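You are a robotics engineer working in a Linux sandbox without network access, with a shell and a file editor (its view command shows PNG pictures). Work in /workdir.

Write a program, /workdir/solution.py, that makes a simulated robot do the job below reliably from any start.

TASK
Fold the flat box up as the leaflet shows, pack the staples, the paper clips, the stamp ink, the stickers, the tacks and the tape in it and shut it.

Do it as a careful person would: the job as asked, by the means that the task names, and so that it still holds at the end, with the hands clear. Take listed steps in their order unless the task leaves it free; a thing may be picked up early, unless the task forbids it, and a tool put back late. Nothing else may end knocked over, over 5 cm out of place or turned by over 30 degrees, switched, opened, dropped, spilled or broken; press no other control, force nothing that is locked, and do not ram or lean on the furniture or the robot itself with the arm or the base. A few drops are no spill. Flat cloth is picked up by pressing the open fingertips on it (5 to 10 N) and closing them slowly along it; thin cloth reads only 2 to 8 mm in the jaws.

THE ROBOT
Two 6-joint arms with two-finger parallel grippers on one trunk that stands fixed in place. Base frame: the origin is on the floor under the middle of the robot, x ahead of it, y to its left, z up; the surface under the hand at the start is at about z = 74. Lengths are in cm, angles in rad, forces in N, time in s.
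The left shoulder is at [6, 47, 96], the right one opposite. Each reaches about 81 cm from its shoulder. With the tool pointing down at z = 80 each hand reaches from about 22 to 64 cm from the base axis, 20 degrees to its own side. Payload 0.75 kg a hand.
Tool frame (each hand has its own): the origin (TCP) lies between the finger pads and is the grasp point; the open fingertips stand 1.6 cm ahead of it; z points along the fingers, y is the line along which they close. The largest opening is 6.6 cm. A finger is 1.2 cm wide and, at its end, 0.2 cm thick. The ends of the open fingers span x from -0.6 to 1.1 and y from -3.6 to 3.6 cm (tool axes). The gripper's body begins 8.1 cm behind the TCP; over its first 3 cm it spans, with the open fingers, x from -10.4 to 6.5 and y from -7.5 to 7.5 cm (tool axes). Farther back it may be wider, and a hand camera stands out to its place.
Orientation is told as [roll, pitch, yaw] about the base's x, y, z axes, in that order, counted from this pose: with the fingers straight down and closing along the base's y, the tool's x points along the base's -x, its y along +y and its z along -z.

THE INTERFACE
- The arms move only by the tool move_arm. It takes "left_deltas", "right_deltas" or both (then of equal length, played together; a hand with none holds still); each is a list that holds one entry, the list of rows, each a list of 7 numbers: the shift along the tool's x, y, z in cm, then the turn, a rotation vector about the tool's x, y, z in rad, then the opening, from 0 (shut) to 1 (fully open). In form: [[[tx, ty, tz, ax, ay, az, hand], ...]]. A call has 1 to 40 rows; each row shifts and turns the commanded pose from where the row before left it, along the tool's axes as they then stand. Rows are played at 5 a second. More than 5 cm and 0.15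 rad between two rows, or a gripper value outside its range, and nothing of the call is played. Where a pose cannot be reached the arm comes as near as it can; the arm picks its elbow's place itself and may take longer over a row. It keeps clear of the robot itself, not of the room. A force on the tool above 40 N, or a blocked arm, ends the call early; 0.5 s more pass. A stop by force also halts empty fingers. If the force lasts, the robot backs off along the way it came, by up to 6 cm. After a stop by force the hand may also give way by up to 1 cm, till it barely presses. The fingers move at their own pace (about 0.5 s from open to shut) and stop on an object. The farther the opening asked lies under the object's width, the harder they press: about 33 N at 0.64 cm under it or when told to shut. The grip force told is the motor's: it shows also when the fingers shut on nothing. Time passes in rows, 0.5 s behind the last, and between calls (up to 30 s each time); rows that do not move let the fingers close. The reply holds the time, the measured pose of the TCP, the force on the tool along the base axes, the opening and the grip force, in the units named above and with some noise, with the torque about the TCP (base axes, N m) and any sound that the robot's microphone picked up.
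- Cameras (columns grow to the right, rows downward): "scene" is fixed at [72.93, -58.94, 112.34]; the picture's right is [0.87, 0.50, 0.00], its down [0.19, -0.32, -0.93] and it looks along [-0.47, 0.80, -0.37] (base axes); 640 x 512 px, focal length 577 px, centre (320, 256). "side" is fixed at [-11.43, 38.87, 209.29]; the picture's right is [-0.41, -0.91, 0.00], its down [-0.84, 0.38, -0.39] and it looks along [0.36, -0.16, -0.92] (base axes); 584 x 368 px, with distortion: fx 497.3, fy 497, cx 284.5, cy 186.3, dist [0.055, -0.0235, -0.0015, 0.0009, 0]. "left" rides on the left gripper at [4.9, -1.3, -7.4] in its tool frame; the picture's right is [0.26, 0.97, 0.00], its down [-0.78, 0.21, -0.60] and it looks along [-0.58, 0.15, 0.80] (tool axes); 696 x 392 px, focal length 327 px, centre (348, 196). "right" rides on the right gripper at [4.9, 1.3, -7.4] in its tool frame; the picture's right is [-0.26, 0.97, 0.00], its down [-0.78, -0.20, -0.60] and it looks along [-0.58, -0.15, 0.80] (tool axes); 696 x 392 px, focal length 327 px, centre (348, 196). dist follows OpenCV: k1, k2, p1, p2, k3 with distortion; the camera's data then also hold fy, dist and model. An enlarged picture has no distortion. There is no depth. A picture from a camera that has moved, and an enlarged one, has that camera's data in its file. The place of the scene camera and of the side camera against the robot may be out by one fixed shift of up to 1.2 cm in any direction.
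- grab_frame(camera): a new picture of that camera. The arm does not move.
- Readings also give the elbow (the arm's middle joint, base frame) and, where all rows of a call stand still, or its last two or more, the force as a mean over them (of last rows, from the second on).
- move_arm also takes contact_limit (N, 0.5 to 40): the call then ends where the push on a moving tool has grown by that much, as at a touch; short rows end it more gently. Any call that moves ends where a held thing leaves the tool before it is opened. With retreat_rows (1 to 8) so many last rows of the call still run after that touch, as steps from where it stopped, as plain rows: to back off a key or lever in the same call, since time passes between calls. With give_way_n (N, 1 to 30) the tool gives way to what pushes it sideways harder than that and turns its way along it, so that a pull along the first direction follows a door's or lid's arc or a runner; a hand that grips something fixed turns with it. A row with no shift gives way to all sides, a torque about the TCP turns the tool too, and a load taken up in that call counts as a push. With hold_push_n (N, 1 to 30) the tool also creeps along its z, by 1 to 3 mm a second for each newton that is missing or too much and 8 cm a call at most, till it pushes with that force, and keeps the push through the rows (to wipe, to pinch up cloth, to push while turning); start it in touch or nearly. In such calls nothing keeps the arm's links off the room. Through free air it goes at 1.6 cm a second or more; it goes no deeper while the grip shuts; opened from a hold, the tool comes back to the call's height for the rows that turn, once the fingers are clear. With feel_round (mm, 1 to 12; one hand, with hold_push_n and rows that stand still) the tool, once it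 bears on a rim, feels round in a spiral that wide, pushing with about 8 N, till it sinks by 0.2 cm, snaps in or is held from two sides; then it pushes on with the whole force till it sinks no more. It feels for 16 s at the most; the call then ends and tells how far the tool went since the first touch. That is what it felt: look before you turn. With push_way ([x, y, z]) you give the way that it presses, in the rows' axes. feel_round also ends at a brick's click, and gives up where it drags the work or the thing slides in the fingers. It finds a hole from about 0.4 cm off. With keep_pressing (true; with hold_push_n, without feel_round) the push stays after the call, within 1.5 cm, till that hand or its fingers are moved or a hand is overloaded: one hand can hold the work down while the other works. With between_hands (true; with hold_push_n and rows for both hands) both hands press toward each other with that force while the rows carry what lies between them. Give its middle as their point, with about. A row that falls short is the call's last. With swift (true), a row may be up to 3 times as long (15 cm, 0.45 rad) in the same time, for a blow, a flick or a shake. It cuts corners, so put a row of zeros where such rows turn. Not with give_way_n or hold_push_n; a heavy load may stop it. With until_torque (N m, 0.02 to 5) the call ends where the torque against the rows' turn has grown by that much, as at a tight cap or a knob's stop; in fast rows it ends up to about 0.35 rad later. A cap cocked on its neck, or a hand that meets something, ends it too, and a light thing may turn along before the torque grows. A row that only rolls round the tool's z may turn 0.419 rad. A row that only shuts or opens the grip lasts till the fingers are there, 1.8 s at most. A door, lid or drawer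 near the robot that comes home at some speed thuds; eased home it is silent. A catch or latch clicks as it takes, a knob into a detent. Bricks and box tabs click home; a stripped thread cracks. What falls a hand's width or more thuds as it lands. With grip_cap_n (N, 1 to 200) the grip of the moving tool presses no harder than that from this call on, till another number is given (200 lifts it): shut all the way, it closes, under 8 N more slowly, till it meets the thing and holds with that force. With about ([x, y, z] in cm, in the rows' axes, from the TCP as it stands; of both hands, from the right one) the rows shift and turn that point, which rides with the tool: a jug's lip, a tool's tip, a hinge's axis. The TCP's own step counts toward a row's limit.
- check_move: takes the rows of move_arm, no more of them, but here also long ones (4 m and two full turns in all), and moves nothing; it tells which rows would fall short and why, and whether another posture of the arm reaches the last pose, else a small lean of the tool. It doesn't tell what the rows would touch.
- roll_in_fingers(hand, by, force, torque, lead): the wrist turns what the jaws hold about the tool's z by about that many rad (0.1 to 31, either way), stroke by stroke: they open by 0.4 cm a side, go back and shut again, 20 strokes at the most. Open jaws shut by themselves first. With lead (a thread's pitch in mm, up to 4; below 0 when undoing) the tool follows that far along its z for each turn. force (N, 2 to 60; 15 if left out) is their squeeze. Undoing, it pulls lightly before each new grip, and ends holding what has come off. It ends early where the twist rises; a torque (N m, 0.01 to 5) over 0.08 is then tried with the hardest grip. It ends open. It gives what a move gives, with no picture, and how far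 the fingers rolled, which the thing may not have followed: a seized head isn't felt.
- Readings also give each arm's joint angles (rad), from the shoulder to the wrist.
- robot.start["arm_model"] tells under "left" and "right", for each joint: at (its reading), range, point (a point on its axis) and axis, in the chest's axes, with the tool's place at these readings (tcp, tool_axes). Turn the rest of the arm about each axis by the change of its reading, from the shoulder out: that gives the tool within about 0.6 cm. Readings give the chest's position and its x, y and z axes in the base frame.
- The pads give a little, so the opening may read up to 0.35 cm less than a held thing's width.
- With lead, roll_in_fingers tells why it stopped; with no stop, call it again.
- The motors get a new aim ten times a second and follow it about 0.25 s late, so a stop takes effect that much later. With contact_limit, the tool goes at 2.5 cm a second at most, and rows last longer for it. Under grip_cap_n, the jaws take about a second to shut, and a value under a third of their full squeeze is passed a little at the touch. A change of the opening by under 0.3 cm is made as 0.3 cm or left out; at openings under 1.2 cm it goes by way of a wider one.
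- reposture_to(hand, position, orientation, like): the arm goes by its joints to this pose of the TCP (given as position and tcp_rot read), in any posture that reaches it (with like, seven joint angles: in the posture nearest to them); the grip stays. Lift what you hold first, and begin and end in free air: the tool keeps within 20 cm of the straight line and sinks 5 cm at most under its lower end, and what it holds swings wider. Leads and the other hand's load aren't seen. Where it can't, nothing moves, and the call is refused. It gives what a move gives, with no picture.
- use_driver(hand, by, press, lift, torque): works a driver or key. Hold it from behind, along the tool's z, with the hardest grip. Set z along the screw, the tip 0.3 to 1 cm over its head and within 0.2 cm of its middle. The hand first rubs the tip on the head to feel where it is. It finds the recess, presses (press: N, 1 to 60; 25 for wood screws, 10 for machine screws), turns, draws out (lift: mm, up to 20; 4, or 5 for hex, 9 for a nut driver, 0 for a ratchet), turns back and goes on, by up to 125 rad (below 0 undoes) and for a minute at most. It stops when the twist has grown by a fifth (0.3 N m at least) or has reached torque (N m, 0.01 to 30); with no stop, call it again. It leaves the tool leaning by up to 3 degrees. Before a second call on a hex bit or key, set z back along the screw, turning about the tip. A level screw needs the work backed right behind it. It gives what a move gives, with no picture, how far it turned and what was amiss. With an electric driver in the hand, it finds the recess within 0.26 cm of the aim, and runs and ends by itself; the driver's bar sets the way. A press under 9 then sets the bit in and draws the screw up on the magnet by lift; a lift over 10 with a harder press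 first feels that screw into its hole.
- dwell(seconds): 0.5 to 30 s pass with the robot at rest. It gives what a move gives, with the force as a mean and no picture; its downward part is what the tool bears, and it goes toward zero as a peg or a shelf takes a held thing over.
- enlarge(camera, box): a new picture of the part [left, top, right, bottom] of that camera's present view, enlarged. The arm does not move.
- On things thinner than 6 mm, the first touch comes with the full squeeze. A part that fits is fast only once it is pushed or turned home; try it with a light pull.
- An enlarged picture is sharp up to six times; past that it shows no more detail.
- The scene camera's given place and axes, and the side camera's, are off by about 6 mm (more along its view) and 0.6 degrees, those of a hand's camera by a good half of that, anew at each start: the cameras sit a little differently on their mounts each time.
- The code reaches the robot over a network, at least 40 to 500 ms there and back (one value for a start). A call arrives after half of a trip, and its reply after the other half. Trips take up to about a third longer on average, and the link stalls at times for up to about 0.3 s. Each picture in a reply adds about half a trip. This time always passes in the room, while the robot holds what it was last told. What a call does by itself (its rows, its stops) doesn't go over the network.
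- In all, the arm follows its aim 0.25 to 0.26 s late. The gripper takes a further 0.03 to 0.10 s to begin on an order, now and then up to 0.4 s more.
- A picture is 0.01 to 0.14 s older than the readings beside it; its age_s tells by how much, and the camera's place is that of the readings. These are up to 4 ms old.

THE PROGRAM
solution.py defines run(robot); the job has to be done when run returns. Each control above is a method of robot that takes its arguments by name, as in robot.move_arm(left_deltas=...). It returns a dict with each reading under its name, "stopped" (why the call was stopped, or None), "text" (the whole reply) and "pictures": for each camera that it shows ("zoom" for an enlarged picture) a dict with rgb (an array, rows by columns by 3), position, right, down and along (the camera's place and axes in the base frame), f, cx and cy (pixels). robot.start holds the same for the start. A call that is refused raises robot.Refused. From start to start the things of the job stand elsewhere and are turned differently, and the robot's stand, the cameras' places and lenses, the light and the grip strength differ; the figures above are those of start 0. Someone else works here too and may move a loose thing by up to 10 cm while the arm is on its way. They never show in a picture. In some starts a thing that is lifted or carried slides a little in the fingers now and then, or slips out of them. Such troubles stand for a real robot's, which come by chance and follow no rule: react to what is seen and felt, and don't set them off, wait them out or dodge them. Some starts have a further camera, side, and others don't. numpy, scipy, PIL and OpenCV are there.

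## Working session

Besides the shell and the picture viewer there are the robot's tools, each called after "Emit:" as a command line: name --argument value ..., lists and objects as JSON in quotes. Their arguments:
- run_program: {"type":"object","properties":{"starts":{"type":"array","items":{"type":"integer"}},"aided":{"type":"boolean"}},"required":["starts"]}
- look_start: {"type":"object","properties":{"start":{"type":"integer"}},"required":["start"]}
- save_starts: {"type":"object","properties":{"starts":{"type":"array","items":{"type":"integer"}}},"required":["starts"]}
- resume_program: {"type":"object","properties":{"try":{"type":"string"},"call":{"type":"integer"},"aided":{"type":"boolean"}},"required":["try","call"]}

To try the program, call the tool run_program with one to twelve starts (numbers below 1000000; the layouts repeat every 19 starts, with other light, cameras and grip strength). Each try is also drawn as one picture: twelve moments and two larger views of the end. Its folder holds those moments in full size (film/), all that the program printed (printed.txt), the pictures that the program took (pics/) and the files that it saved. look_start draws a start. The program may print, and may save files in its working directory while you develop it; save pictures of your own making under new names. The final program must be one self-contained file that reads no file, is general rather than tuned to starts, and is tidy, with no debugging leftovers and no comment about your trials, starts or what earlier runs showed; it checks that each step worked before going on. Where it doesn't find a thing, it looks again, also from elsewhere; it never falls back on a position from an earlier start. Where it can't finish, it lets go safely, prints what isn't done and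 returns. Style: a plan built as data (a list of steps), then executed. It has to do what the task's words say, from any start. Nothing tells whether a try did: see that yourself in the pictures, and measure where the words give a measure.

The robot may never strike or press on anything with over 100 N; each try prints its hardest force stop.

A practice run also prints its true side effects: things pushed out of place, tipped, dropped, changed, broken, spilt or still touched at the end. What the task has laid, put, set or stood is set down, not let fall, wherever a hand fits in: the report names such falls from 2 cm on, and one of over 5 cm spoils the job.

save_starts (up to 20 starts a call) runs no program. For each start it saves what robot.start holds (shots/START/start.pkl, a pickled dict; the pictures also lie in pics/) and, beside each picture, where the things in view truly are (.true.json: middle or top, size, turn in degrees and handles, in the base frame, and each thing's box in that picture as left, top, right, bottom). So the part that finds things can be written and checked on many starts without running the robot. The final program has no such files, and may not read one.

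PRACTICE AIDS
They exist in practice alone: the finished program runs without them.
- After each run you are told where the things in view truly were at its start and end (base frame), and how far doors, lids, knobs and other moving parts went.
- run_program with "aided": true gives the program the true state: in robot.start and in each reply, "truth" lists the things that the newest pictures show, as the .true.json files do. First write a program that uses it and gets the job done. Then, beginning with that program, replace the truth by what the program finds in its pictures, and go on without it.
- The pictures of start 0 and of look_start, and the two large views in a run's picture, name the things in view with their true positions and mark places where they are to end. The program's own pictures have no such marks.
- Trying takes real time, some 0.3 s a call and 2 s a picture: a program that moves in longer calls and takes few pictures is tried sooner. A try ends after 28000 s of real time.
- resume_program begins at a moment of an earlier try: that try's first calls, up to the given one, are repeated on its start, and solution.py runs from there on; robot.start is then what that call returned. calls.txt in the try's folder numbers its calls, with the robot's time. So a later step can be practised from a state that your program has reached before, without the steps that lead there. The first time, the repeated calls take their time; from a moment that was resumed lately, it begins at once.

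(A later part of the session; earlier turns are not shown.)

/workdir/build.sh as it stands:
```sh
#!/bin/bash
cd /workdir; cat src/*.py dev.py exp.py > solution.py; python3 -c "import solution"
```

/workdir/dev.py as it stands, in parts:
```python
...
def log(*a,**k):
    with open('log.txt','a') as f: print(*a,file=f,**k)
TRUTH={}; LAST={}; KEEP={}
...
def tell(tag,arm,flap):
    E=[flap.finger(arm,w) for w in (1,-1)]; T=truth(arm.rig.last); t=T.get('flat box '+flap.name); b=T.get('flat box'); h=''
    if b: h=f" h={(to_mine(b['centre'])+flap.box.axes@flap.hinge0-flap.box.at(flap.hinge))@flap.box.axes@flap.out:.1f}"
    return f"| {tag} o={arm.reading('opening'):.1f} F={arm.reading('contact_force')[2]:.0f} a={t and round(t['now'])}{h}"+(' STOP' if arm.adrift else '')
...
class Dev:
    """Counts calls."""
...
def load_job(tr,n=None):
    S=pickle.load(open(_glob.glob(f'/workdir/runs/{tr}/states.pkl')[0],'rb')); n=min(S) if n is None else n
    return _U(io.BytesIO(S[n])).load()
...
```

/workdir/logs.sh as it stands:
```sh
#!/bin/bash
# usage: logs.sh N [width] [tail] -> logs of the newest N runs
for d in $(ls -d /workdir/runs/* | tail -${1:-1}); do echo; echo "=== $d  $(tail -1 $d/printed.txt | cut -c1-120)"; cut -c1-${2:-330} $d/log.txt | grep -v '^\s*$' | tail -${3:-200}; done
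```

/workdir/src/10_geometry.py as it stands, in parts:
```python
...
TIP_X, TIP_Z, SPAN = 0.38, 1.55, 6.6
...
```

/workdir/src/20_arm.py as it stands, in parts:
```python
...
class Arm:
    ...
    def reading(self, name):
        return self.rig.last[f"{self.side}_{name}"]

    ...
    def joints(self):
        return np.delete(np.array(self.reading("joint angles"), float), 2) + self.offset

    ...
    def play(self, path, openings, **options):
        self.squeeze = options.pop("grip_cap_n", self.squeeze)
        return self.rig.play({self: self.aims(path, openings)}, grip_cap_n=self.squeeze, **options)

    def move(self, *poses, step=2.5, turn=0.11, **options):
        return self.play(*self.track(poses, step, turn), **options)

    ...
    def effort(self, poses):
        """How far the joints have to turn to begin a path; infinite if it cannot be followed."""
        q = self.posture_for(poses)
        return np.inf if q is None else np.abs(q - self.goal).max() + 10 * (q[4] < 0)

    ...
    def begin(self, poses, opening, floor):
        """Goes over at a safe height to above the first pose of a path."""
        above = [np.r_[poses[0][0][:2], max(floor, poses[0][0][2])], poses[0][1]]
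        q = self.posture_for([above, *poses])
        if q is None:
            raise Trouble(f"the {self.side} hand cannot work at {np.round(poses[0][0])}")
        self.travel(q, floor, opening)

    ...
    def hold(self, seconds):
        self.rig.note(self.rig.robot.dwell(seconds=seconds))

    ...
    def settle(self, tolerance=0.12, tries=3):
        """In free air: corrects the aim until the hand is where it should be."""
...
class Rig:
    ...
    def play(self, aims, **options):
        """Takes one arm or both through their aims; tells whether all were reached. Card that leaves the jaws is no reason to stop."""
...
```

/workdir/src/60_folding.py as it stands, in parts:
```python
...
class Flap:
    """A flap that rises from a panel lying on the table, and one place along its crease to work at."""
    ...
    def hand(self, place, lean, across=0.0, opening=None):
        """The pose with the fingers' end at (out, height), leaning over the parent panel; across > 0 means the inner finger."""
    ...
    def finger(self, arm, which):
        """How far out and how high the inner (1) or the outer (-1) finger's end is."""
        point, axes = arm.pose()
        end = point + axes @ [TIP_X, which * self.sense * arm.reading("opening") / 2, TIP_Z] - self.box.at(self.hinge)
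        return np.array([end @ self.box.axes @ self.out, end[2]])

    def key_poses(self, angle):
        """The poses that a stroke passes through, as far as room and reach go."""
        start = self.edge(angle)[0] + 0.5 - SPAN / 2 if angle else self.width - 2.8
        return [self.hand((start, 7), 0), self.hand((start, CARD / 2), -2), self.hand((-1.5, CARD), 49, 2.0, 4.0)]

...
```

```bash
cd /workdir && ./logs.sh 3 260 200
```

```text
=== /workdir/runs/095_start11  
 @0 
#0 find flat box/0 misfits [0.67 0.49 0.7  0.6  0.96 0.42 1.68 2.01 1.07 0.86 1.94] [122, 127, 196, 139, 101, 175, 135, 126, 200, 159, 174]
  !! TROUBLE the pictures of the flat box do not agree
#34 find flat box/1 misfits [0.29 0.39 0.31 0.46 0.68 0.66 0.43 0.43 0.7  0.58 0.89 1.09] [134, 118, 125, 187, 108, 173, 159, 197, 192, 179, 141, 111]
#66 find flat box/2 42.5,23.2,-4 gauge [-0.15 -0.45 -0.03] -0.4  @66 
#66 find leaflet and/0 42.5,23.2,-4 tray 0.71 40.0 -15.0 153
#76 find leaflet and/1 42.5,23.2,-4 leaflet [60.1 33.2] yaw -4.5 lean 30 true [60.4 33.2] -93.0 true [ 40.2 -15.3] -25.0  @76 .
#78 right side/0 42.5,23.1,-3 RS=0(0) 
  slide [42.52 23.15 -3.4 ] -> [41. 36.  0.] margin 0.4 -> 2.7
..
#90 right side/0 41.0,33.5,-6 RS=1(0) | press 16 o=6.5 F=20 a=0 h=-0.0 | shut o=5.8 F=20 a=0 h=0.0 | tilt 54 o=5.0 F=26 a=50 h=-0.5
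..
#106 right side/1 40.2,33.8,-6 RS=29(25) | press 16 o=6.5 F=24 a=25 h=-0.2 | shut o=6.4 F=26 a=25 h=-0.1 | tilt 111 o=3.4 F=12 a=106 h=-0.3
.
#121 right side/2 37.8,34.5,-8 RS=56(58) | press 17 o=6.5 F=24 a=58 h=0.2 | over 154 o=1.9 F=24 a=151 h=0.0 | held o=1.2 F=18 a=162 h=0.0 | back o=5.1 F=14 a=95 h=0.0
..
#136 right side/3 36.9,34.4,-9 RS=92(95) RBE=19(-44)  @136 
#136 right lid wing/0 36.9,34.4,-9 RW=0(0) RBE=19(-44)  @136 
#136 left side/0 36.9,34.4,-9 LS=0 RBE=19(-44) 
  slide [36.93 34.4  -8.96] -> [42.25 35.   -6.  ] margin -0.9 -> 4.1
.
#147 left side/0 42.5,35.2,-6 LS=0(0) | press 3 o=6.5 F=30 a=0 h=-0.0 | shut o=5.9 F=23 a=0 h=0.0 | tilt None o=4.1 F=6 a=0 h=-0.5
[0.88 0.35].
#163 left side/1 43.5,35.1,-4 LS=2(0) | press 3 o=6.5 F=26 a=0 h=-0.1 | shut o=6.2 F=22 a=0 h=-0.1 | tilt None o=4.1 F=2 a=0 h=-0.7
[0.86 0.28].
#179 left side/2 44.9,35.2,-3 LS=1(0) | press 5 o=6.5 F=22 a=0 h=-0.1 | shut o=5.8 F=20 a=0 h=-0.1 | tilt None o=4.0 F=5 a=0 h=-0.5
[0.81 0.32][0.83 0.11][0.85 0.09][0.86 0.08]
#198 left side/3 46.2,35.2,-2 LS=0(0) | press 10 o=6.5 F=25 a=0 h=-0.0 | shut o=6.1 F=23 a=0 h=-0.1 | tilt None o=4.1 F=7 a=5 h=-0.5
[0.76 0.43][0.80 0.20][0.86 0.11]
#217 left side/4 47.1,35.3,-2 LS=5(5) RBE=19(-34) | press 3 o=6.5 F=27 a=5 h=-0.2 | shut o=5.6 F=18 a=5 h=-0.0 | tilt None o=4.2 F=3 a=7 h=-0.5
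[0.74 0.45][0.82 0.24][0.84 0.13][0.85 0.11]
#236 left side/5 48.7,36.2,-0 LS=8(7) | press 5 o=6.5 F=22 a=7 h=-0.1 | shut o=5.8 F=17 a=7 h=-0.0 | tilt 53 o=4.7 F=12 a=57 h=-0.7
[0.82 0.21][0.84 0.14][0.85 0.12][0.85 0.11]
#254 left side/6 50.0,36.5,0 LS=28(29) | press 8 o=6.5 F=22 a=30 h=-0.0 | shut o=5.2 F=13 a=44 h=1.0 | tilt 92 o=3.6 F=9 a=102 h=1.0
[0.65 0.68][0.74 1.68][0.88 0.17]
#273 left side/7 50.3,36.7,0 err=-0.3,-0.1,-0.6 LS=55(57) | press 15 o=6.5 F=21 a=57 h=0.1 | over 154 o=1.7 F=26 a=146 h=0.2 | held o=1.2 F=24 a=157 h=0.0 | back o=5.1 F=8 a=91 h=-0.1
.[0.86 0.13].
#289 left side/8 50.8,36.7,0 LS=86(91) LFE=-1(-34) LBE=24(-34)  @289 .
#291 left front ear/0 50.8,36.8,0 LFE=-37(-34) LBE=23(-34) [0.81 0.75][0.82 0.47][0.81 0.39][0.85 0.39][0.84 0.35][0.85 0.34]
  !! TROUBLE the box is not seen clearly
[0.80 0.71][0.86 0.48].[0.89 0.38][0.87 0.36][0.88 0.35]
  !! TROUBLE the box is not seen clearly
[0.77 0.74][0.83 0.44].[0.91 0.40][0.92 0.35][0.92 0.38]
  !! TROUBLE the box is not seen clearly
[0.79 0.83].[0.83 0.44][0.85 0.40][0.85 0.36][0.86 0.34]
  !! TROUBLE the box is not seen clearly
FAILED turn in the left front ear the box is not seen clearly
t 808.9

=== /workdir/runs/095_start13  
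 @0 
#0 find flat box/0 misfits [0.59 0.72 0.57 0.71 0.76 0.88 0.64 0.56 0.42 0.36 0.41 0.4 ] [98, 133, 109, 148, 109, 201, 162, 148, 100, 97, 186, 204]
#34 find flat box/1 51.3,32.5,22 gauge [-0.75  0.64 -0.48] 1.0  @34 
#34 find leaflet and/0 51.3,32.5,22 tray 0.61 54.0 -12.0 78
#44 find leaflet and/1 51.3,32.5,22 leaflet [70.7 33.3] yaw 1.5 lean 30 true [70.8 33.3] -89.0 true [ 54.5 -13.1] 75.0  @44 .
#46 right side/0 51.4,32.4,22 RS=0(0) 
  slide [51.43 32.37 22.29] -> [42.25 42.    6.  ] margin -inf -> 4.0
..
#58 right side/0 43.9,41.5,15 RS=0(0) | press 14 o=6.6 F=22 a=0 h=0.0 | shut o=6.0 F=23 a=0 h=0.0 | tilt 55 o=4.9 F=25 a=53 h=-0.5
..
#71 right side/1 43.8,41.5,15 RS=21(26) | press 15 o=6.6 F=25 a=26 h=-0.2 | shut o=6.0 F=24 a=26 h=0.2 | tilt 98 o=3.8 F=16 a=98 h=0.2
..
#88 right side/2 43.3,41.5,15 RS=51(54) | press 15 o=6.6 F=24 a=54 h=0.3 | over 154 o=1.9 F=29 a=149 h=0.6 | held o=1.3 F=26 a=160 h=0.6 | back o=5.0 F=16 a=94 h=0.6
..
#102 right side/3 42.8,41.2,15 err=-0.1,-0.3,0.3 RS=91(93) RBE=36(-41)  @102 
#102 right lid wing/0 42.8,41.2,15 err=-0.1,-0.3,0.3 RW=0(0) RBE=36(-41)  @102 
#102 left side/0 42.8,41.2,15 err=-0.1,-0.3,0.3 LS=0 RBE=36(-41) | press 3 o=6.5 F=33 a=0 h=-0.3 | shut o=5.9 F=29 a=0 h=-0.2 | tilt None o=4.3 F=7 a=2 h=-0.5
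..
#120 left side/1 44.0,41.8,15 LS=2(2) RBE=36(-41) | press 3 o=6.5 F=28 a=2 h=-0.3 | shut o=5.9 F=28 a=2 h=-0.2 | tilt None o=4.2 F=7 a=2 h=-1.2
..
#136 left side/2 45.7,42.6,16 LS=1(2) RBE=36(-41) | press 3 o=6.5 F=28 a=2 h=-0.3 | shut o=6.0 F=30 a=2 h=-0.2 | tilt None o=4.2 F=4 a=3 h=-1.5
..
#152 left side/3 47.8,43.5,17 LS=2(2) RBE=36(-41) | press 3 o=6.5 F=29 a=2 h=-0.1 | shut o=6.1 F=29 a=2 h=-0.2 | tilt 56 o=4.9 F=8 a=52 h=-1.0
..
#166 left side/4 49.4,44.3,17 LS=23(26) | press 5 o=6.5 F=29 a=25 h=-0.1 | shut o=6.5 F=26 a=25 h=-0.0 | tilt 92 o=3.9 F=12 a=79 h=-0.9
..
#184 left side/5 50.4,44.9,19 LS=39(42) RBE=36(-41) | press 4 o=6.5 F=25 a=42 h=-1.5 | over 145 o=1.1 F=19 a=126 h=-1.8 | held o=1.0 F=17 a=129 h=-1.7 | back o=5.2 F=5 a=73 h=-2.4
..
#200 left side/6 53.0,45.8,20 LS=73(73) RBE=36(-40) | press 6 o=6.5 F=24 a=73 h=-1.0 | over 159 o=2.2 F=17 a=139 h=-0.9 | held o=2.1 F=14 a=144 h=-1.0 | back o=5.3 F=6 a=85 h=-1.2
[0.81 0.30][0.86 0.17][0.87 0.10]
#218 left side/7 54.3,46.2,20 LS=81(85) RBE=36(-40) | press 8 o=6.5 F=22 a=84 h=-0.9 | over 164 o=2.7 F=23 a=142 h=-1.0 | held o=2.6 F=17 a=148 h=-1.0 | back o=6.1 F=7 a=88 h=-1.3
.[0.88 0.13]
#234 left side/8 55.1,46.9,21 err=-0.5,-0.1,0.6 LS=89(88) LW=78(0) LFE=41(-9) RS=83(92) RBE=36(-40)  @234 ..
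#238 left front ear/0 55.4,46.9,20 LFE=-10(-9) [0.84 0.36]..[0.98 0.25][0.94 0.91][0.98 0.25]
#258 left front ear/1 54.0,48.5,30 LFE=73(80)  @258 .
#260 left back ear/0 54.0,48.6,30 LBE=-10(-10) ...[0.93 0.20]
#276 left back ear/1 53.5,47.6,26 err=0.1,-0.3,-0.1 LBE=81(86)  @276 .[0.79 1.13][0.47 0.51][0.50 0.28][0.97 0.13]
#286 right back ear/0 53.6,47.7,27 RBE=-43(-40) ...
#300 right back ear/1 53.7,47.8,29 RBE=81(86)  @300 ..
#304 right front ear/0 53.7,47.8,29 RFE=-19(-20) 
  slide [53.68 47.83 29.38] -> [41.25 49.   20.  ] margin -inf -> 4.0
[0.88 0.17].
#317 right front ear/0 41.1,48.6,20 RFE=-20(-20) RBE=59(86) ...
#331 right front ear/1 41.2,50.9,10 RFE=76(79)  @331 .
#333 inner wall/0 41.1,50.9,9 IW=0(0) | press 13 o=6.6 F=24 a=0 h=0.4 | shut o=6.2 F=27 a=0 h=-0.0 | tilt 59 o=5.2 F=20 a=41 h=-0.6
...
#351 inner wall/1 41.3,51.7,10 IW=22(18)  @351 
#351 roll front wall/0 41.3,51.7,10 FW=1(-0) IW=22(18) 
  slide [41.27 51.72  9.8 ] -> [43.25 20.    4.  ] margin -inf -> 1.2
..
#364 roll front wall/0 43.4,20.0,4 FW=1(0) IW=22(18) 
   up -11.7,6.7 F=-6,4 o=3.8  IW=57 WT=22 LFE=83 FW=51 RBE=86 LBE=86 RS=85 
   roll -9.0,7.2 F=-5,9 o=2.2  LFE=87 IW=48 WT=17 FW=75 
   roll -8.6,5.9 F=-4,7 o=3.3  WT=21 IW=69 
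   roll -8.4,4.7 F=-3,8 o=4.2  FW=81 IW=90 
   roll -8.1,3.1 F=-1,6 o=4.6  FW=88 IW=115 LS=86 
   roll -8.0,2.7 F=4,10 o=4.2  IW=125 
   down -7.6,1.7 F=1,0 o=6.6  RFE=90 
   3.0 -8.0,1.8 F=3,1 o=3.2 db=-0.2,-0.7,1  
   pinched -8.4,1.7 F=2,0 o=0.8  LFE=90 WT=55 
   low -8.4,0.8 F=-1,6 o=0.8  IW=122 RS=88 
   lean -8.3,1.9 F=-2,10 o=1.3 db=-0.3,0.5,3 WT=59 ...
#405 roll front wall/1 43.5,19.7,3 FW=52(52) IW=76(76) LFE=72(86) RFE=76(86) 
   up -9.7,6.7 F=-10,12 o=3.8  IW=83 WT=39 FW=45 
   roll -8.2,7.0 F=-7,11 o=2.7  LFE=108 FW=63 LS=91 
   roll -7.9,7.2 F=-10,17 o=3.3  LFE=105 IW=80 
   roll -7.0,7.5 F=-8,21 o=4.0  LFE=111 FW=69 
   roll -6.3,7.7 F=-10,27 o=4.3  LFE=117 IW=75 FW=75 
   roll -6.0,7.7 F=-10,32 o=4.3  FW=78 
   down -6.9,1.7 F=-0,0 o=6.6  IW=71 RS=91 <<#421 stopped in row 1 (right hand): the force on the tool passed its limit at 46 N >> 
   3.0 -6.8,1.5 F=-1,4 o=4.5  FW=82 IW=105 WT=9 
   pinched -11.0,3.1 F=-6,2 o=4.5 db=-1.9,-3.7,5 LFE=100 FW=72 IW=112 <<#426 stopped in row 7 (left hand): the arm was blocked>> 
  !! TROUBLE the right hand was stopped on its way
...[0.99 0.21]
#440 roll front wall/2 38.2,12.8,1 FW=54(52) IW=96(76) LFE=72(86) RFE=76(86) 
  slide [38.2  12.84  0.92] -> [43.75 20.    0.  ] margin 0.8 -> 1.2
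...[0.99 0.17]
#457 roll front wall/2 43.1,19.4,-0 FW=52(51) IW=83(76) LFE=72(86) 
   up -9.8,7.0 F=-10,12 o=3.8  LFE=88 IW=87 WT=32 FW=50 LS=88 
   roll -8.0,7.3 F=-6,12 o=2.6  LFE=113 IW=84 FW=74 LS=92 
   roll -7.4,7.6 F=-5,16 o=3.3   
   roll -6.6,7.8 F=-6,22 o=3.9  LFE=117 WT=35 IW=78 FW=82 
   roll -5.9,7.8 F=-6,27 o=4.3  LFE=121 IW=73 FW=88 
   roll -5.6,7.9 F=-2,31 o=4.2  IW=70 FW=90 
   down -7.2,4.8 F=6,36 o=6.6  RFE=110 IW=74 <<#472 stopped in row 1 (right hand): the force on the tool passed its limit at 44 N >> 
   3.0 -6.7,5.0 F=-3,2 o=4.0 db=0.7,0.2,0 LFE=113 IW=108 WT=5 
   pinched -8.8,5.0 F=3,18 o=2.3 db=1.2,-1.2,0 RFE=90 WT=-0 IW=130 LFE=98 ...[0.99 0.13]
#489 roll front wall/3 44.2,19.0,1 FW=53(52) IW=81(78) LFE=72(86) RFE=76(88) 
  slide [44.18 19.05  0.64] -> [43.75 20.    0.  ] margin 0.6 -> 1.2
...
#504 roll front wall/3 43.4,19.6,0 FW=52(52) IW=97(78) LFE=72(86) 
   up -9.5,7.0 F=-8,13 o=3.8  LFE=93 IW=94 WT=25 FW=53 LS=88 
   roll -7.8,7.3 F=-6,14 o=2.6  LFE=114 IW=90 FW=75 LS=92 
   roll -7.3,7.5 F=-5,16 o=3.3   
   roll -6.8,7.7 F=-6,21 o=4.0  LFE=117 IW=86 FW=80 
   roll -6.1,7.9 F=-7,26 o=4.3  LFE=122 IW=82 FW=86 
   roll -5.8,7.8 F=-5,30 o=4.2  FW=89 
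   down -7.1,4.8 F=12,33 o=6.6  RFE=96 <<#520 stopped in row 1 (left hand): the force on the tool passed its limit at 45 N >> 
   3.0 -6.9,4.9 F=-3,1 o=5.8 db=0.7,-0.3,0 RFE=103 LFE=111 IW=99 WT=10 
   pinched -9.1,3.4 F=-3,8 o=1.0 db=0.3,-0.7,0 RFE=90 WT=46 IW=127 LFE=90 
   low -8.5,0.8 F=-0,5 o=1.0  IW=123 WT=55 
   lean -8.2,2.0 F=-2,12 o=1.3 db=0.2,0.5,4 WT=59 ...[0.98 0.13]
#546 roll front wall/4 43.7,19.5,-1 err=0.0,-0.3,0.1 FW=51(52) IW=12(78) LFE=72(86) RFE=76(87) 
FAILED roll the front wall over the ears the right hand was stopped on its way
t 1242.7

=== /workdir/runs/095_start14  
 @0 
#0 find flat box/0 misfits [0.42 0.72 0.31 0.44 0.94 0.42 0.26 0.38 0.36 0.29 0.32 0.32] [86, 78, 76, 118, 100, 100, 147, 127, 108, 105, 101, 103]
#34 find flat box/1 29.0,28.6,-19 gauge [ 0.77 -0.33 -0.17] -1.1  @34 
#34 find leaflet and/0 29.0,28.6,-19 tray 0.68 38.0 -9.0 42
#44 find leaflet and/1 29.0,28.6,-19 leaflet [50.1 35.3] yaw -6.0 lean 30 true [50.  34.8] -95.0 true [38.3 -9.4] 43.0  @44 .
#46 right side/0 28.9,28.6,-19 RS=0(0) | press 15 o=6.5 F=22 a=0 h=0.1 | shut o=6.1 F=22 a=0 h=0.1 | tilt 56 o=5.3 F=27 a=54 h=-0.1
..
#62 right side/1 28.6,28.8,-18 RS=27(27) | press 14 o=6.5 F=26 a=26 h=0.0 | shut o=6.0 F=25 a=26 h=0.1 | tilt 94 o=4.1 F=13 a=81 h=-0.9
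..
#77 right side/2 27.3,29.4,-19 RS=41(44) | press 14 o=6.6 F=25 a=44 h=0.4 | over 145 o=1.5 F=22 a=146 h=0.5 | held o=1.4 F=25 a=149 h=0.5 | back o=5.1 F=6 a=88 h=0.5
.[0.84 0.10].
#92 right side/3 27.0,29.8,-20 RS=84(88) RFE=26(-17)  @92 
#92 right lid wing/0 27.0,29.8,-20 RW=0(0) RFE=26(-17)  @92 
#92 left side/0 27.0,29.8,-20 LS=0 RFE=26(-17) 
  slide [ 26.95  29.79 -19.62] -> [40. 49. -6.] margin -5.4 -> 1.6
.[0.87 0.10].
#107 left side/0 40.0,48.9,-6 LS=6(0) <<#112 stopped in row 1 (left hand): the force on the tool passed its limit at 40 N >> | press 10 o=6.5 F=35 a=0 h=-0.2 STOP <<#114 stopped in row 1 (left hand): the force on the tool passed its limit at 40 N >> | shut o=6
..
#124 left side/1 41.4,48.7,-7 LS=2(1) <<#130 stopped in row 3 (left hand): the force on the tool passed its limit at 45 N >> | press 22 o=6.5 F=27 a=1 h=-0.1 STOP | shut o=5.4 F=22 a=1 h=-0.2 STOP | tilt None o=4.1 F=11 a=1 h=0.4 STOP
..
#142 left side/2 41.7,48.9,-7 LS=2(1) <<#147 stopped in row 3 (left hand): the force on the tool passed its limit at 45 N >> | press 11 o=6.5 F=32 a=1 h=-0.1 STOP | shut o=5.7 F=28 a=1 h=-0.2 STOP | tilt None o=4.1 F=5 a=1 h=-0.3 STOP
..
#160 left side/3 43.0,48.7,-8 LS=1(1) | press 3 o=6.5 F=31 a=1 h=-0.1 | shut o=6.0 F=24 a=1 h=-0.2 | tilt None o=4.2 F=2 a=1 h=-0.8
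..
#178 left side/4 44.2,48.4,-9 LS=0(1) | press 3 o=6.5 F=30 a=1 h=-0.1 | shut o=5.8 F=22 a=1 h=-0.2 | tilt None o=4.3 F=2 a=1 h=-0.5
..
#195 left side/5 45.3,48.2,-9 LS=0(1) | press 9 o=6.6 F=23 a=1 h=-0.1 | shut o=6.3 F=26 a=1 h=-0.3 | tilt 58 o=5.2 F=13 a=58 h=-0.6
[0.84 0.22][0.85 0.18][0.85 0.16][0.87 0.12]
#216 left side/6 45.6,48.2,-9 LS=26(29) | press 10 o=6.6 F=23 a=35 h=0.3 | shut o=6.3 F=23 a=36 h=0.4 | tilt 104 o=3.6 F=3 a=108 h=0.4
[0.80 0.57].
#233 left side/7 45.7,48.2,-9 LS=58(60) | press 10 o=6.5 F=26 a=60 h=0.3 | over 154 o=1.8 F=28 a=143 h=0.3 | held o=1.6 F=18 a=152 h=0.3 | back o=5.0 F=8 a=89 h=0.3
[0.87 0.16][0.88 0.13]
#247 left side/8 45.7,48.1,-9 LS=84(88)  @247 .
#249 left front ear/0 45.7,48.2,-9 LFE=-15(-17) ...[0.98 0.18]
#265 left front ear/1 45.6,48.2,-8 LFE=84(88)  @265 .
#267 left back ear/0 45.5,48.2,-8 LBE=-18(-17) [0.87 0.35]..[0.96 0.19]
#283 left back ear/1 45.2,47.5,-11 LBE=81(86)  @283 ..
#287 right back ear/0 45.2,47.5,-11 RBE=-8(-8) 
  slide [ 45.16  47.55 -11.16] -> [35. 49. -4.] margin -3.4 -> 4.0
..
#299 right back ear/0 37.6,49.2,-4 RBE=-10(-9) ...
#313 right back ear/1 38.2,48.0,1 RBE=81(85)  @313 .
#315 right front ear/0 38.2,48.1,1 RFE=-6(-6) 
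  slide [38.15 48.08  0.96] -> [34.25 49.   -5.  ] margin -0.3 -> 4.0
..
#328 right front ear/0 34.3,48.9,-5 RFE=-6(-6) RBE=73(85) ...
#342 right front ear/1 34.8,49.2,-8 RFE=82(87)  @342 
#342 inner wall/0 34.8,49.2,-8 IW=0(-0) | press 15 o=6.6 F=22 a=0 h=0.0 | shut o=5.7 F=25 a=0 h=0.1 | tilt 54 o=5.1 F=26 a=49 h=-0.1
..
#358 inner wall/1 34.8,50.3,-8 IW=21(24)  @358 
#358 roll front wall/0 34.8,50.3,-8 FW=1(-0) IW=21(24) 
  slide [34.8  50.34 -7.57] -> [35.25 28.   -2.  ] margin -inf -> -0.1
..
#371 roll front wall/0 35.2,27.6,-1 FW=2(0) IW=22(24) <<#381 right hand out of reach, : row 2 (row 2: the arm would meet the robot's body; short by 0.6 cm and 0.0 rad)>> 
   up -20.5,1.5 F=-3,6 o=0.0  IW=24 LBE=86 RBE=84 LS=88 RS=88 
   roll -8.8,6.0 F=-7,3 o=2.3 db=0.2,0.5,0 LFE=87 IW=121 FW=20 WT=9 
   roll -8.5,4.9 F=-7,4 o=3.3 db=0.2,0.5,0 IW=137 FW=10 
   roll -8.0,3.7 F=-5,4 o=4.1 db=0.2,0.5,0 IW=155 FW=3 
   roll -7.8,2.9 F=-6,7 o=4.5 db=0.2,0.5,0 WT=21 
   roll -7.8,2.4 F=-5,11 o=4.1 db=0.2,0.5,0 FW=-0 WT=26 
   down -7.7,2.4 F=-0,1 o=6.6 db=0.2,0.5,0 RFE=87 
   3.0 -8.2,2.2 F=0,1 o=3.0 db=0.2,0.5,0  
   pinched -8.3,2.1 F=1,0 o=0.2 db=-0.4,-0.1,0 RFE=90 FW=6 IW=92 WT=12 ...[0.97 0.19]
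#406 roll front wall/1 34.9,27.7,-2 FW=4(6) IW=108(92) 
  slide [34.86 27.67 -1.9 ] -> [34.5 24.   6. ] margin -0.2 -> 1.6
...
#421 roll front wall/1 34.5,23.9,6 FW=7(6) IW=112(92) 
   up -9.8,6.3 F=-3,3 o=3.8  IW=114 FW=-0 
   roll -8.5,5.6 F=-5,2 o=2.7  IW=102 FW=5 
   roll -8.3,5.1 F=-4,3 o=3.3  FW=-0 
   roll -7.4,5.3 F=-0,9 o=4.1  IW=112 
   roll -6.8,5.0 F=5,12 o=4.3  LFE=99 IW=120 
   roll -6.5,4.7 F=12,13 o=4.3  LFE=103 IW=125 WT=8 
   down -8.9,5.3 F=10,37 o=6.4 db=-0.7,-3.1,9 LFE=123 RFE=84 RS=91 FW=10 IW=148 WT=16 <<#439 stopped in row 1 (left hand): the force on the tool passed its limit at 40 N >> 
   3.0 -9.1,5.3 F=-2,-1 o=6.4 db=-0.6,-3.1,0 LS=82 FW=4 
   pinched -8.5,3.3 F=3,1 o=0.2 db=-0.3,-1.1,0 RFE=94 LFE=87 RS=87 IW=92 WT=12 LS=71 ...
#454 roll front wall/2 34.4,22.7,11 FW=6(6) IW=96(92) LS=84(71) 
   up -10.4,5.3 F=-4,2 o=3.8  IW=120 FW=8 
   roll -9.1,5.3 F=-5,3 o=2.7  LFE=98 IW=128 FW=11 WT=16 
   roll -8.8,4.8 F=-2,3 o=3.4  LFE=87 IW=136 FW=7 LS=77 
   roll -8.5,3.6 F=-2,3 o=4.1  IW=149 
   roll -8.3,2.6 F=-6,7 o=4.4  FW=2 IW=154 WT=26 
   roll -8.3,2.4 F=-6,13 o=4.1   
   down -7.7,2.4 F=0,-0 o=6.6  RFE=87 
   3.0 -8.1,2.2 F=2,0 o=3.0   
   pinched -8.4,2.2 F=2,1 o=0.2 db=-0.3,-0.4,0 RFE=91 IW=92 FW=5 WT=12 ...
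#483 roll front wall/3 34.0,22.1,12 FW=4(5) IW=161(92) 
   up -10.4,5.3 F=-4,2 o=3.9  IW=119 
   roll -9.1,5.2 F=-5,2 o=2.7  LFE=99 IW=128 FW=11 WT=16 
   roll -8.7,5.0 F=-3,4 o=3.4  LFE=102 IW=133 
   roll -8.6,3.6 F=-3,3 o=4.1  LFE=88 IW=149 FW=4 
   roll -8.5,2.5 F=-6,8 o=4.4  FW=0 IW=154 WT=26 
   roll -8.3,2.5 F=-8,14 o=4.0   
   down -7.7,2.5 F=1,1 o=6.6  RFE=87 
   3.0 -8.1,2.3 F=2,0 o=3.0   
   pinched -8.3,2.2 F=1,1 o=0.2 db=-0.2,-0.4,0 RFE=91 IW=92 FW=5 WT=12 ...
#512 roll front wall/4 33.9,21.6,14 FW=0(5) IW=134(92) 
FAILED roll the front wall over the ears it did not come about
t 1032.7
```

```bash
cd /workdir && grep -l -i "click" runs/*/log.txt runs/*/printed.txt 2>/dev/null | head -20; ls runs/095_start13; head -c 1500 runs/095_start13/calls.txt; grep -l "WT=" runs/*/log.txt runs/*/printed.txt 2>/dev/null | tr '\n' ' '
```

```text
runs/074_start11/log.txt
runs/092_start11/log.txt
calls.txt
film
film.png
log.txt
pics
printed.txt
solution.py
states.pkl
1 1.8 s move_arm
2 3.0 s reposture_to
3 3.4 s grab_frame
4 8.6 s move_arm
5 9.9 s reposture_to
6 10.4 s grab_frame
7 11.1 s grab_frame
8 14.0 s move_arm
9 17.9 s move_arm
10 18.3 s grab_frame
11 23.3 s move_arm
12 23.6 s grab_frame
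13 27.9 s move_arm
14 28.4 s grab_frame
15 32.2 s move_arm
16 32.6 s grab_frame
17 41.8 s move_arm
18 42.2 s grab_frame
19 46.0 s move_arm
20 46.4 s grab_frame
21 51.1 s move_arm
22 55.1 s move_arm
23 55.5 s grab_frame
24 57.6 s move_arm
25 58.0 s grab_frame
26 61.6 s move_arm
27 62.0 s grab_frame
28 64.4 s move_arm
29 65.0 s grab_frame
30 70.0 s move_arm
31 70.5 s grab_frame
32 72.5 s move_arm
33 72.9 s grab_frame
34 77.9 s move_arm
35 80.8 s move_arm
36 81.3 s grab_frame
37 84.0 s move_arm
38 84.5 s grab_frame
39 87.3 s move_arm
40 87.7 s grab_frame
41 91.3 s move_arm
42 93.4 s move_arm
43 93.9 s grab_frame
44 96.2 s move_arm
45 100.0 s move_arm
46 100.4 s grab_frame
47 103.9 s move_arm
48 105.5 s move_arm
49 107.0 s move_arm
50 110.4 s move_arm
51 111.5 s move_arm
52 112.6 s move_arm
53 113.7 s move_arm
54 115.2 s move_arm
55 117.6 s move_arm
56 118.1 s grab_frame
57 120.6 s move_arm
58 121.0 s grab_frame
59 123.9 s move_arm
60 125.5 s move_arm
61 127.0 s move_arm
62 132.9 s move_arm
63 137.1 s move_arm
64 140.5 s dwell
65 142.0 s move_arm
66 144.5 s move_arm
67 146.0 s move_arm
68 149.3 s move_arm
69 149.7 s grab_frame
70 152.7 s move_arm
71 153.2 s grab_frame
72 157.0 s move_arm
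73 158.5 s move_arm
74 159.6 s move_arm
75 160.8 s move_arm
76 16runs/025_start11/log.txt runs/026_start11/log.txt runs/028_start11/log.txt runs/029_start11/log.txt runs/030_start11/log.txt runs/031_start11/log.txt runs/032_start11/log.txt runs/033_start11/log.txt runs/034_start11/log.txt runs/035_start11/log.txt runs/036_start11/log.txt runs/037_start11/log.txt runs/038_start11/log.txt runs/039_start11/log.txt runs/040_start11/log.txt runs/041_start11/log.txt runs/049_start11/log.txt runs/050_start11/log.txt runs/052_start11/log.txt runs/056_start11/log.txt runs/058_start11/log.txt runs/059_start11/log.txt runs/060_start11/log.txt runs/065_start11/log.txt runs/066_start11/log.txt runs/067_start11/log.txt runs/068_start11/log.txt runs/069_start11/log.txt runs/070_start11/log.txt runs/073_start11/log.txt runs/074_start11/log.txt runs/076_start11/log.txt runs/077_start11/log.txt runs/078_start11/log.txt runs/079_start11/log.txt runs/080_start11/log.txt runs/081_start11/log.txt runs/083_start11/log.txt runs/084_start11/log.txt runs/085_start11/log.txt runs/086_start11/log.txt runs/091_start11/log.txt runs/092_start11/log.txt runs/093_start11/log.txt runs/094_start11/log.txt runs/095_start13/log.txt runs/095_start14/log.txt 
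```

```bash
cd /workdir && for r in 056 058 059 060 065 066 067 068 069 070 073 074 092 093 094; do echo "=== $r"; grep -E "WT=|click" runs/${r}_start11/log.txt | cut -c1-170 | head -22; done | head -190
```

```text
=== 056
#72 == inner wall t=145 l tip=[ -0.05 -17.22   6.56] miss=[-0.1  0.   0. ] F=[ 0  0 -2] o=6.51/0 box=38.8,27.4,0,0 IW=16 WT=3 LS=74
=== 058
#169 == inner wall t=366 l tip=[ -0.15 -17.21   6.76] miss=[-0.1 -0.  -0.2] F=[-2  2  0] o=6.59/0 box=30.5,31.5,23,0 IW=29 WT=6
=== 059
#165 == inner wall t=354 l tip=[ -0.06 -17.28   7.01] miss=[-0.1 -0.   0. ] F=[-1  2  1] o=6.51/0 box=38.3,24.4,0,0 IW=15 WT=4 FW=-1
#179 p3 t=378 r tip=[ -7.6  -17.85   3.86] miss=[ 0.4 -0.4 -0.4] F=[ 0  0 -4] o=0.00/25 box=38.4,24.4,0,0 IW=24 WT=12
#180 p4 t=379 r tip=[ -7.4  -15.5    6.27] miss=[ 0.6 -0.5 -0.4] F=[-3 -6  1] o=0.00/26 box=38.4,24.4,0,0 IW=33 WT=18 FW=20
#184 p6 t=383 r tip=[ -6.89 -10.48   7.23] miss=[ 1.1 -0.5  0.1] F=[ 0 -6  2] o=3.96/0 box=38.4,24.4,0,0 LFE=84 IW=29 WT=16 FW=75 LS=72
#185 p7 t=384 r tip=[-6.89 -7.54  6.35] miss=[ 1.1 -0.3  0.4] F=[-2 -6  4] o=4.25/0 box=38.4,24.4,0,0 LFE=107 WT=19 IW=33 FW=95
#188 p8 t=387 r tip=[-6.9  -6.92  5.64] miss=[1.1 0.2 1.1] F=[-3 -5  6] o=4.77/0 box=38.4,24.4,0,0 LFE=120 WT=26 IW=39 FW=98
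=== 060
#192 now t=390 r tip=[-6.82 -6.66  5.75] miss=[1.1 0.8 2.2] F=[ 1  4 12] o=3.89/6 box=38.4,24.4,0,0 LFE=120 WT=27 IW=41 FW=97 LBE=79 LS=72 RBE=80
     LFE=120 IW=41 WT=27 FW=97 LS=72 RFE=79 RS=77 ['LFE', 'BW', 'WT', 'IW', 'FW', 'LBE', 'LS', 'RBE']
#195 back t=393 r tip=[ -7.49 -13.01   6.96] miss=[ 0.5 -0.2  0. ] F=[ 2  4 -1] o=4.55/0 box=38.4,24.4,0,0 LFE=78 IW=22 WT=13 FW=61
     LFE=78 IW=22 WT=13 FW=61 LS=71 RFE=79 RS=77 ['LFE', 'BW', 'IW', 'WT', 'LBE', 'RBE', 'FW', 'LS']
     LFE=86 IW=22 WT=13 FW=80 LS=71 RFE=79 RS=77 ['LFE', 'BW', 'WT', 'IW', 'LBE', 'FW', 'RBE', 'LS']
#201 (84, 60, 3.2) t=398 r tip=[-7.3  -8.62  6.7 ] miss=[ 0.7 -0.2  0.2] F=[-2 -6  3] o=4.85/0 box=38.4,24.4,0,0 LFE=98 WT=15 IW=24 FW=93
     LFE=98 IW=24 WT=15 FW=93 LS=72 RFE=79 RS=77 ['LFE', 'BW', 'WT', 'IW', 'FW', 'LBE', 'RBE', 'LS']
#204 (86, 75, 3.1) t=400 r tip=[-7.17 -7.81  6.15] miss=[ 0.8 -0.1  0.6] F=[-2 -6  4] o=4.88/0 box=38.4,24.4,0,0 LFE=108 WT=22 IW=30 FW=96
     LFE=108 IW=30 WT=22 FW=96 LS=72 RFE=79 RS=77 ['LFE', 'BW', 'WT', 'IW', 'FW', 'LBE', 'RBE', 'LS']
#207 (86, 90, 3.0) t=401 r tip=[-7.22 -7.49  5.7 ] miss=[0.8 0.1 0.9] F=[-3 -5  7] o=4.88/2 box=38.4,24.4,0,0 LFE=114 WT=26 IW=35 FW=97
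     LFE=114 IW=35 WT=26 FW=97 LS=72 RFE=79 RS=77 ['LFE', 'BW', 'WT', 'IW', 'FW', 'LBE', 'RBE', 'LS']
     LFE=117 IW=37 WT=26 FW=98 LS=72 RFE=79 RS=77 ['LFE', 'BW', 'WT', 'IW', 'FW', 'LBE', 'LS', 'RBE']
#213 (86, 120, 2.6) t=405 r tip=[-7.16 -7.13  5.48] miss=[0.8 0.9 2.2] F=[ 0  0 13] o=4.96/3 box=38.4,24.4,0,0 LFE=120 WT=27
     LFE=120 IW=38 WT=27 FW=98 LS=71 RFE=79 RS=77 ['LFE', 'BW', 'WT', 'FW', 'IW', 'LBE', 'LS', 'RBE']
     LFE=114 IW=39 WT=26 FW=96 LS=70 RFE=79 RS=77 ['LFE', 'BW', 'WT', 'IW', 'FW', 'LBE', 'RBE', 'LS']
=== 065
#196 == inner wall t=429 l tip=[  0.   -17.09   6.94] miss=[ 0.   0.2 -0.1] F=[-2  2  2] o=6.51/0 box=37.7,24.8,-3,0 IW=19 WT=5 RFE=87 LFE=87 RS=87 LS=88
=== 066
#201 begin t=443 r tip=[ -6.06 -21.28   8.56] miss=[-0.1 -0.2 -0.2] F=[-2 -3  0] o=0.00/26 box=37.7,24.8,-3,0 LBE=86 RBE=85 LS=88 RS=87 IW=19 WT=5 LFE=87
#208 p3 t=452 r tip=[ -5.99 -17.53   3.93] miss=[ 0.  -0.4 -0.6] F=[ 0 -1 -3] o=0.00/26 box=37.7,24.8,-3,0 IW=28 WT=10 FW=11
#209 p4 t=454 r tip=[ -6.05 -15.13   6.37] miss=[-0.1 -0.5 -0.6] F=[-3 -6  1] o=0.00/26 box=37.7,24.8,-3,0 IW=36 WT=15 FW=22
#210 p5 t=455 r tip=[ -5.63 -12.61   7.24] miss=[ 0.4 -0.6 -0.5] F=[-2 -6  1] o=1.96/0 box=37.7,24.8,-3,0 IW=33 WT=14 FW=52
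#212 p7 t=457 r tip=[-5.52 -8.13  6.22] miss=[ 0.5 -0.3  0.4] F=[-2 -9  6] o=4.40/0 box=37.7,24.8,-3,0 LFE=90 WT=19 IW=40 FW=90
#215 p8 t=459 r tip=[-5.55 -7.56  5.04] miss=[0.4 0.  0.7] F=[-2 -7  7] o=5.00/1 box=37.7,24.8,-3,0 WT=43 IW=42
#216 p9 t=461 r tip=[-5.46 -7.37  4.4 ] miss=[0.5 0.3 1.1] F=[2 3 7] o=4.77/2 box=37.7,24.8,-3,0 WT=56
#217 p10 t=462 r tip=[-5.53 -7.58  3.91] miss=[0.5 0.3 1.1] F=[2 2 6] o=4.25/3 box=37.7,24.8,-3,0 LFE=89 WT=74 FW=86
=== 067
#218 more t=464 r tip=[-5.55 -7.76  2.96] miss=[0.4 0.  0.4] F=[0 0 8] o=3.74/4 box=37.7,24.8,-3,0 LFE=89 FW=88 WT=86 IW=55 LBE=86 RBE=85 LS=89
#220 above t=474 l tip=[ 7.46 -6.44  7.97] miss=[-0.   0.2 -0. ] F=[-2  3 -1] o=6.51/0 box=37.5,24.1,-2,0 IW=50 WT=93 RFE=90 RS=89
#223 down t=477 l tip=[ 7.65 -8.74  4.6 ] miss=[-0.  -2.3  2.4] F=[-3 -6 21] o=6.59/2 box=37.5,23.0,-3,28 IW=53 WT=94 LS=90
#224 closing t=478 l tip=[ 7.81 -8.44  3.49] miss=[ 0.2 -0.8  1.5] F=[-7  2 17] o=3.11/5 box=36.5,24.1,5,36 IW=64 FW=89 WT=96
#227 closing t=482 l tip=[ 8.04 -8.87  3.66] miss=[ 0.5 -0.5  1.6] F=[-6  3 17] o=1.92/25 box=36.9,24.4,4,34 WT=70 IW=105
=== 068
#220 above t=469 l tip=[ 7.02 -7.49  7.88] miss=[ 0.   0.1 -0.1] F=[-2  2  0] o=6.51/0 box=37.6,24.4,-2,0 FW=88 WT=90 IW=52 LS=89 RS=89 RBE=85 LBE=86
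#221 down t=471 l tip=[ 7.03 -7.48  2.05] miss=[ 0.   0.2 -0.2] F=[ 0  2 -1] o=6.51/0 box=37.6,24.4,-2,0 WT=92 IW=50
#224 closing t=473 l tip=[ 6.92 -8.    1.8 ] miss=[-0.1  0.1 -0.2] F=[-2  1  1] o=2.92/3 box=37.4,24.1,-2,0 LFE=90 IW=56 WT=96
#227 closing t=477 l tip=[ 7.08 -8.32  2.05] miss=[0.1 0.  0.1] F=[-1  0  3] o=1.78/26 box=37.6,24.3,-1,1 IW=85 WT=82
#228 == shut t=478 l tip=[ 7.18 -8.44  2.08] miss=[ 0.2 -0.1  0.1] F=[0 0 1] o=0.85/31 box=37.7,24.6,-1,0 IW=109 FW=90 WT=71
=== 069
#229 held t=482 l tip=[ 7.03 -8.42  2.08] miss=[ 0.2 -0.1  0.1] F=[ 1 -1  1] o=0.81/31 box=37.7,24.6,-2,0 IW=109 FW=90 WT=71 RS=90 LS=90 RBE=84 LBE=85
#230 open t=483 l tip=[ 7.03 -8.45  1.98] miss=[ 0.  -0.1 -0. ] F=[-1  1  0] o=4.03/0 box=37.7,24.6,-2,0 WT=70
=== 070
#237 above t=501 l tip=[ 0.04 -8.15  6.41] miss=[0. 0. 0.] F=[-2  2  1] o=6.59/0 box=37.7,24.6,-2,0 WT=70 IW=109 FW=90 RS=90 LS=90 LBE=85 RBE=84
=== 073
#236 right above t=492 r tip=[-5.55 -8.16  6.27] miss=[-0.1  0.  -0. ] F=[ 2  4 -2] o=0.00/26 box=37.7,24.8,-2,0 WT=70 IW=109 FW=90 LS=90 RS=90 LBE=85 RBE=84
#238 right press t=495 r tip=[-5.58 -8.33  5.95] miss=[-0.1 -0.1  0.2] F=[-2 -2 16] o=0.00/26 box=37.7,24.8,-2,0 WT=69
#240 grip 4 t=498 l tip=[ 6.8  -8.16  1.78] miss=[-0.2  0.2 -0.2] F=[ 1 -1  4] o=0.89/11 box=37.7,24.8,-2,0 WT=70 IW=110
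#246 grip 20 t=506 l tip=[ 6.88 -8.17  1.78] miss=[-0.1  0.2 -0.2] F=[-1  0  6] o=0.85/19 box=37.8,24.8,-2,0 WT=71
#249 open t=509 l tip=[ 6.72 -8.05  1.73] miss=[-0.3  0.3 -0.3] F=[-2  2  1] o=2.04/0 box=37.8,24.8,-2,0 WT=70
=== 074
#238 low pinch t=502 l tip=[-0.14 -8.32  0.62] miss=[-0.1  0.  -0.2] F=[-1  1  4] o=0.81/33 box=37.7,24.7,-2,0 FW=90 IW=103 WT=77 RS=89 LS=89 RBE=84 LBE=85
   ## 239: heard: click, click
#239 lean in t=504 l tip=[ 0.17 -8.37  1.58] miss=[ 0.1 -0.   0.8] F=[-1 -1  8] o=1.04/33 box=37.9,24.8,-1,3 IW=101 WT=80 BW=3 >>heard: click, click
=== 092
   rolled r tip=[-5.3 -7.2  4.4] F=[ 0  0 12] o=3.89 db=[-0.   0.1],0 LFE=88 WT=33 IW=71 FW=82 LBE=85 RBE=80 LS=82 
   pinched l tip=[ 7.  -8.2  2.4] F=[-1  1  0] o=2.96 db=[-0.2 -0.9],8 RFE=90 FW=90 IW=128 RS=87 WT=24 LS=87 [0.85 0.41w][0.80 0.31w][0.80 0.14w]
#355 t=708 click the inner wall's tabs home /0 box=38.7,18.4,-3 err=-0.2,-2.7,0.3 FW=80(52) 
FAILED click the inner wall's tabs home the box is not seen clearly
=== 093
   up r tip=[ -5.6 -11.6   6. ] F=[-2 -6  1] o=3.81 db=[0.  0.1],0 LFE=86 WT=16 IW=27 LBE=85 FW=64 RBE=80 LS=80 
   roll r tip=[-7.1 -7.8  5.7] F=[-3 -7  8] o=3.11 db=[0.  0.1],0 LFE=101 WT=21 IW=31 FW=92 
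   roll r tip=[-6.9 -7.6  4.8] F=[-4 -7 13] o=4.14 db=[0.  0.1],0 LFE=105 WT=43 IW=38 
   roll r tip=[-6.7 -7.   4.5] F=[ -6 -10  23] o=4.29 db=[0.  0.2],0 WT=46 IW=42 
   down l tip=[ 7.  -7.7  5.3] F=[-13   9  31] o=6.59 db=[0.1 0.3],0 RFE=104 WT=28 IW=76 RS=84 
   3.0 l tip=[ 6.9 -8.   2.6] F=[-3  1  2] o=3.03 db=[ 0.2 -0.7],0 LFE=89 RFE=89 IW=96 FW=88 WT=53 LS=86 
   pinched l tip=[ 7.  -8.3  2.5] F=[0 1 2] o=0.81 db=[ 0.3 -0. ],0 IW=121 WT=59 RS=88 t 692.5
=== 094
   up r tip=[ -5.2 -11.6   6.1] F=[-1 -6  2] o=3.81 db=[-0.1  0. ],0 IW=29 WT=17 LFE=86 FW=64 LBE=85 RBE=80 LS=80 
   roll r tip=[-6.4 -7.9  5.8] F=[-3 -7  7] o=3.03 db=[-0.1  0. ],0 LFE=100 WT=21 FW=92 
   roll r tip=[-6.3 -7.7  4.8] F=[-4 -7 12] o=4.14 db=[-0.1  0. ],0 LFE=105 WT=42 IW=38 
   roll r tip=[-6.2 -7.1  4.5] F=[-4 -9 21] o=4.25 db=[0.  0.1],0 WT=45 IW=42 
   down l tip=[ 7.1 -7.8  5.3] F=[-13   9  33] o=6.59 db=[0.  0.1],0 RFE=104 WT=27 IW=77 RS=83 
   3.0 l tip=[ 7.  -8.1  2.6] F=[-2  2  2] o=3.03 db=[ 0.3 -0.8],0 LFE=89 RFE=89 FW=88 IW=98 WT=51 LS=86 
   pinched l tip=[ 7.  -8.4  2.6] F=[0 1 3] o=0.81 db=[ 0.2 -0.1],1 IW=121 WT=59 RS=88 [0.94 0.40][0.97 0.23][0.87 0.15]
   up r tip=[ -5.9 -10.5   5.2] F=[-3 -3  1] o=3.81 db=[-0.   0.1],0 WT=33 IW=71 FW=52 LS=81 
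   roll r tip=[-6.6 -6.2  6.5] F=[ -8 -12  32] o=4.33 db=[-0.   0.2],0 LFE=125 WT=28 IW=60 FW=95 <<#373 stopped in row 3 (left hand): the force on the tool passed its lim
   pinched l tip=[ 8.6 -9.8  6.3] F=[-1  1 19] o=0.00 db=[ 1.4 -1.1],0 RFE=89 WT=42 IW=60 FW=88 LFE=126 [0.96 0.23][0.98 0.14]
   up r tip=[-6.1 -9.8  6.2] F=[-4 -6  7] o=3.74 db=[0.  0.1],0 LFE=87 IW=68 WT=33 FW=58 LS=81 
   roll r tip=[-6.1 -6.5  7.1] F=[-3 -4 19] o=3.81 db=[0.  0.1],0 LFE=96 WT=36 
   roll r tip=[-6.1 -6.   7.2] F=[ -6 -11  27] o=4.40 db=[0.  0.1],0 WT=48 IW=53 FW=91 <<#402 stopped in row 2 (right hand): the force on the tool passed its limit at 44 
   down l tip=[ 7.1 -7.8  4.5] F=[-8  4 23] o=6.59 db=[0.3 0.7],0 LFE=89 WT=28 IW=92 FW=88 RS=84 
   pinched l tip=[ 7.5 -8.6  3.3] F=[-2  2  0] o=0.81 db=[ 0.4 -0.2],0 WT=59 IW=121 RS=88 LS=88 [0.96 0.29][0.98 0.18][0.98 0.13]
   up r tip=[-6.  -9.8  6.2] F=[-4 -6  8] o=3.85 db=[-0.  0.],0 IW=72 WT=33 FW=56 LS=81 
   roll r tip=[-6.3 -6.5  6.7] F=[ -8 -16  27] o=4.44 db=[-0.   0.1],0 LFE=102 WT=30 FW=92 
   roll r tip=[-6.4 -6.1  6.4] F=[-5 -6 29] o=4.00 db=[-0.   0.1],0 LFE=137 WT=26 IW=56 FW=98 LS=75 <<#441 stopped in row 3 (left hand): the force on the tool passed its 
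   down l tip=[ 7.2 -7.9  6.1] F=[-2  0  5] o=6.59 db=[ 0.4 -0.1],0 RFE=133 WT=30 RS=80 LS=80 
   pinched l tip=[ 8.9 -9.5  6.3] F=[-2  0 21] o=0.00 db=[ 2.2 -1.2],0 RFE=121 WT=38 IW=54 LFE=130 [0.96 0.39][0.97 0.24][0.98 0.13]
```

```bash
cd /workdir && cat > exp.py <<'EOF'
def run(robot):
    job,old,first,K,T=load_job("095_start13",102); KEEP.update(K); TRUTH.update(T); job.rig.robot,job.rig.last=Dev(robot,102),robot.start
    box,arm=job.box,job.left
    shape=((-10.15, 0), (-1, 0), 5.35)
    flap=min((Flap(box,*shape,s) for s in (1,-1)),key=lambda f:arm.effort(f.key_poses(0))); flap.name,flap.hinge0='left side',flap.hinge.copy()
    def show(tag): log(tag,'in',flap.finger(arm,1),'F',np.round(arm.reading('contact_force')),'dq',np.round((arm.goal-arm.joints())*1000),'q',np.round(arm.goal,2),tell('',arm,flap))
    arm.begin(flap.key_poses(0),SPAN,box.above)
    gap=5.9; pin=np.array([-1.3,0.3])
    def tilt(share,z): return flap.hand((pin[0],z),share*51.5-2.5,gap/2-0.3*share,gap)
    log('free air')
    arm.move(tilt(0,3.0)); arm.move(tilt(0,2.4),step=0.3); arm.settle(); show('down')
    for s in (0.05,0.15,0.3,0.6,1): arm.move(tilt(s,2.4),turn=0.07); show(s)
    arm.move(*[tilt(s,2.4) for s in (0.7,0.4,0)])
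    log('probe')
    for z in (1.5,1.0,0.7,0.4,0.1):
        arm.move(tilt(0,z),step=0.3); show(z)
        if arm.reading('contact_force')[2]>30: break
    arm.move(tilt(0,1.5)); show('up')
    arm.move(*[tilt(s,1.5) for s in (0.3,0.6,1)])
    for z in (1.0,0.6,0.3,0.0,-0.3,-0.6):
        arm.move(tilt(1,z),step=0.3); show(z)
        if arm.reading('contact_force')[2]>30: break
    arm.move(tilt(1,1.5)); arm.move(*[tilt(s,1.5) for s in (0.7,0.4,0)])
    log('hold push')
    arm.move(tilt(0,0.8),step=0.3); show('near')
    arm.play([arm.goal]*6,[gap]*6,hold_push_n=12); show('pushed'); log(job.rig.last['text'][:900])
    arm.hold(1); show('after')
    arm.move(*[tilt(s,0.8) for s in np.linspace(0,0.5,9)[1:]],hold_push_n=12); show('half'); log(job.rig.last['text'][:500])
    arm.move(*[tilt(s,0.8) for s in np.linspace(0.5,1,9)[1:]],hold_push_n=12); show('full')
    arm.hold(1); show('after')
    arm.move(tilt(1,3.0)); show('lifted')
EOF
./build.sh
```

```text
(no output)
```

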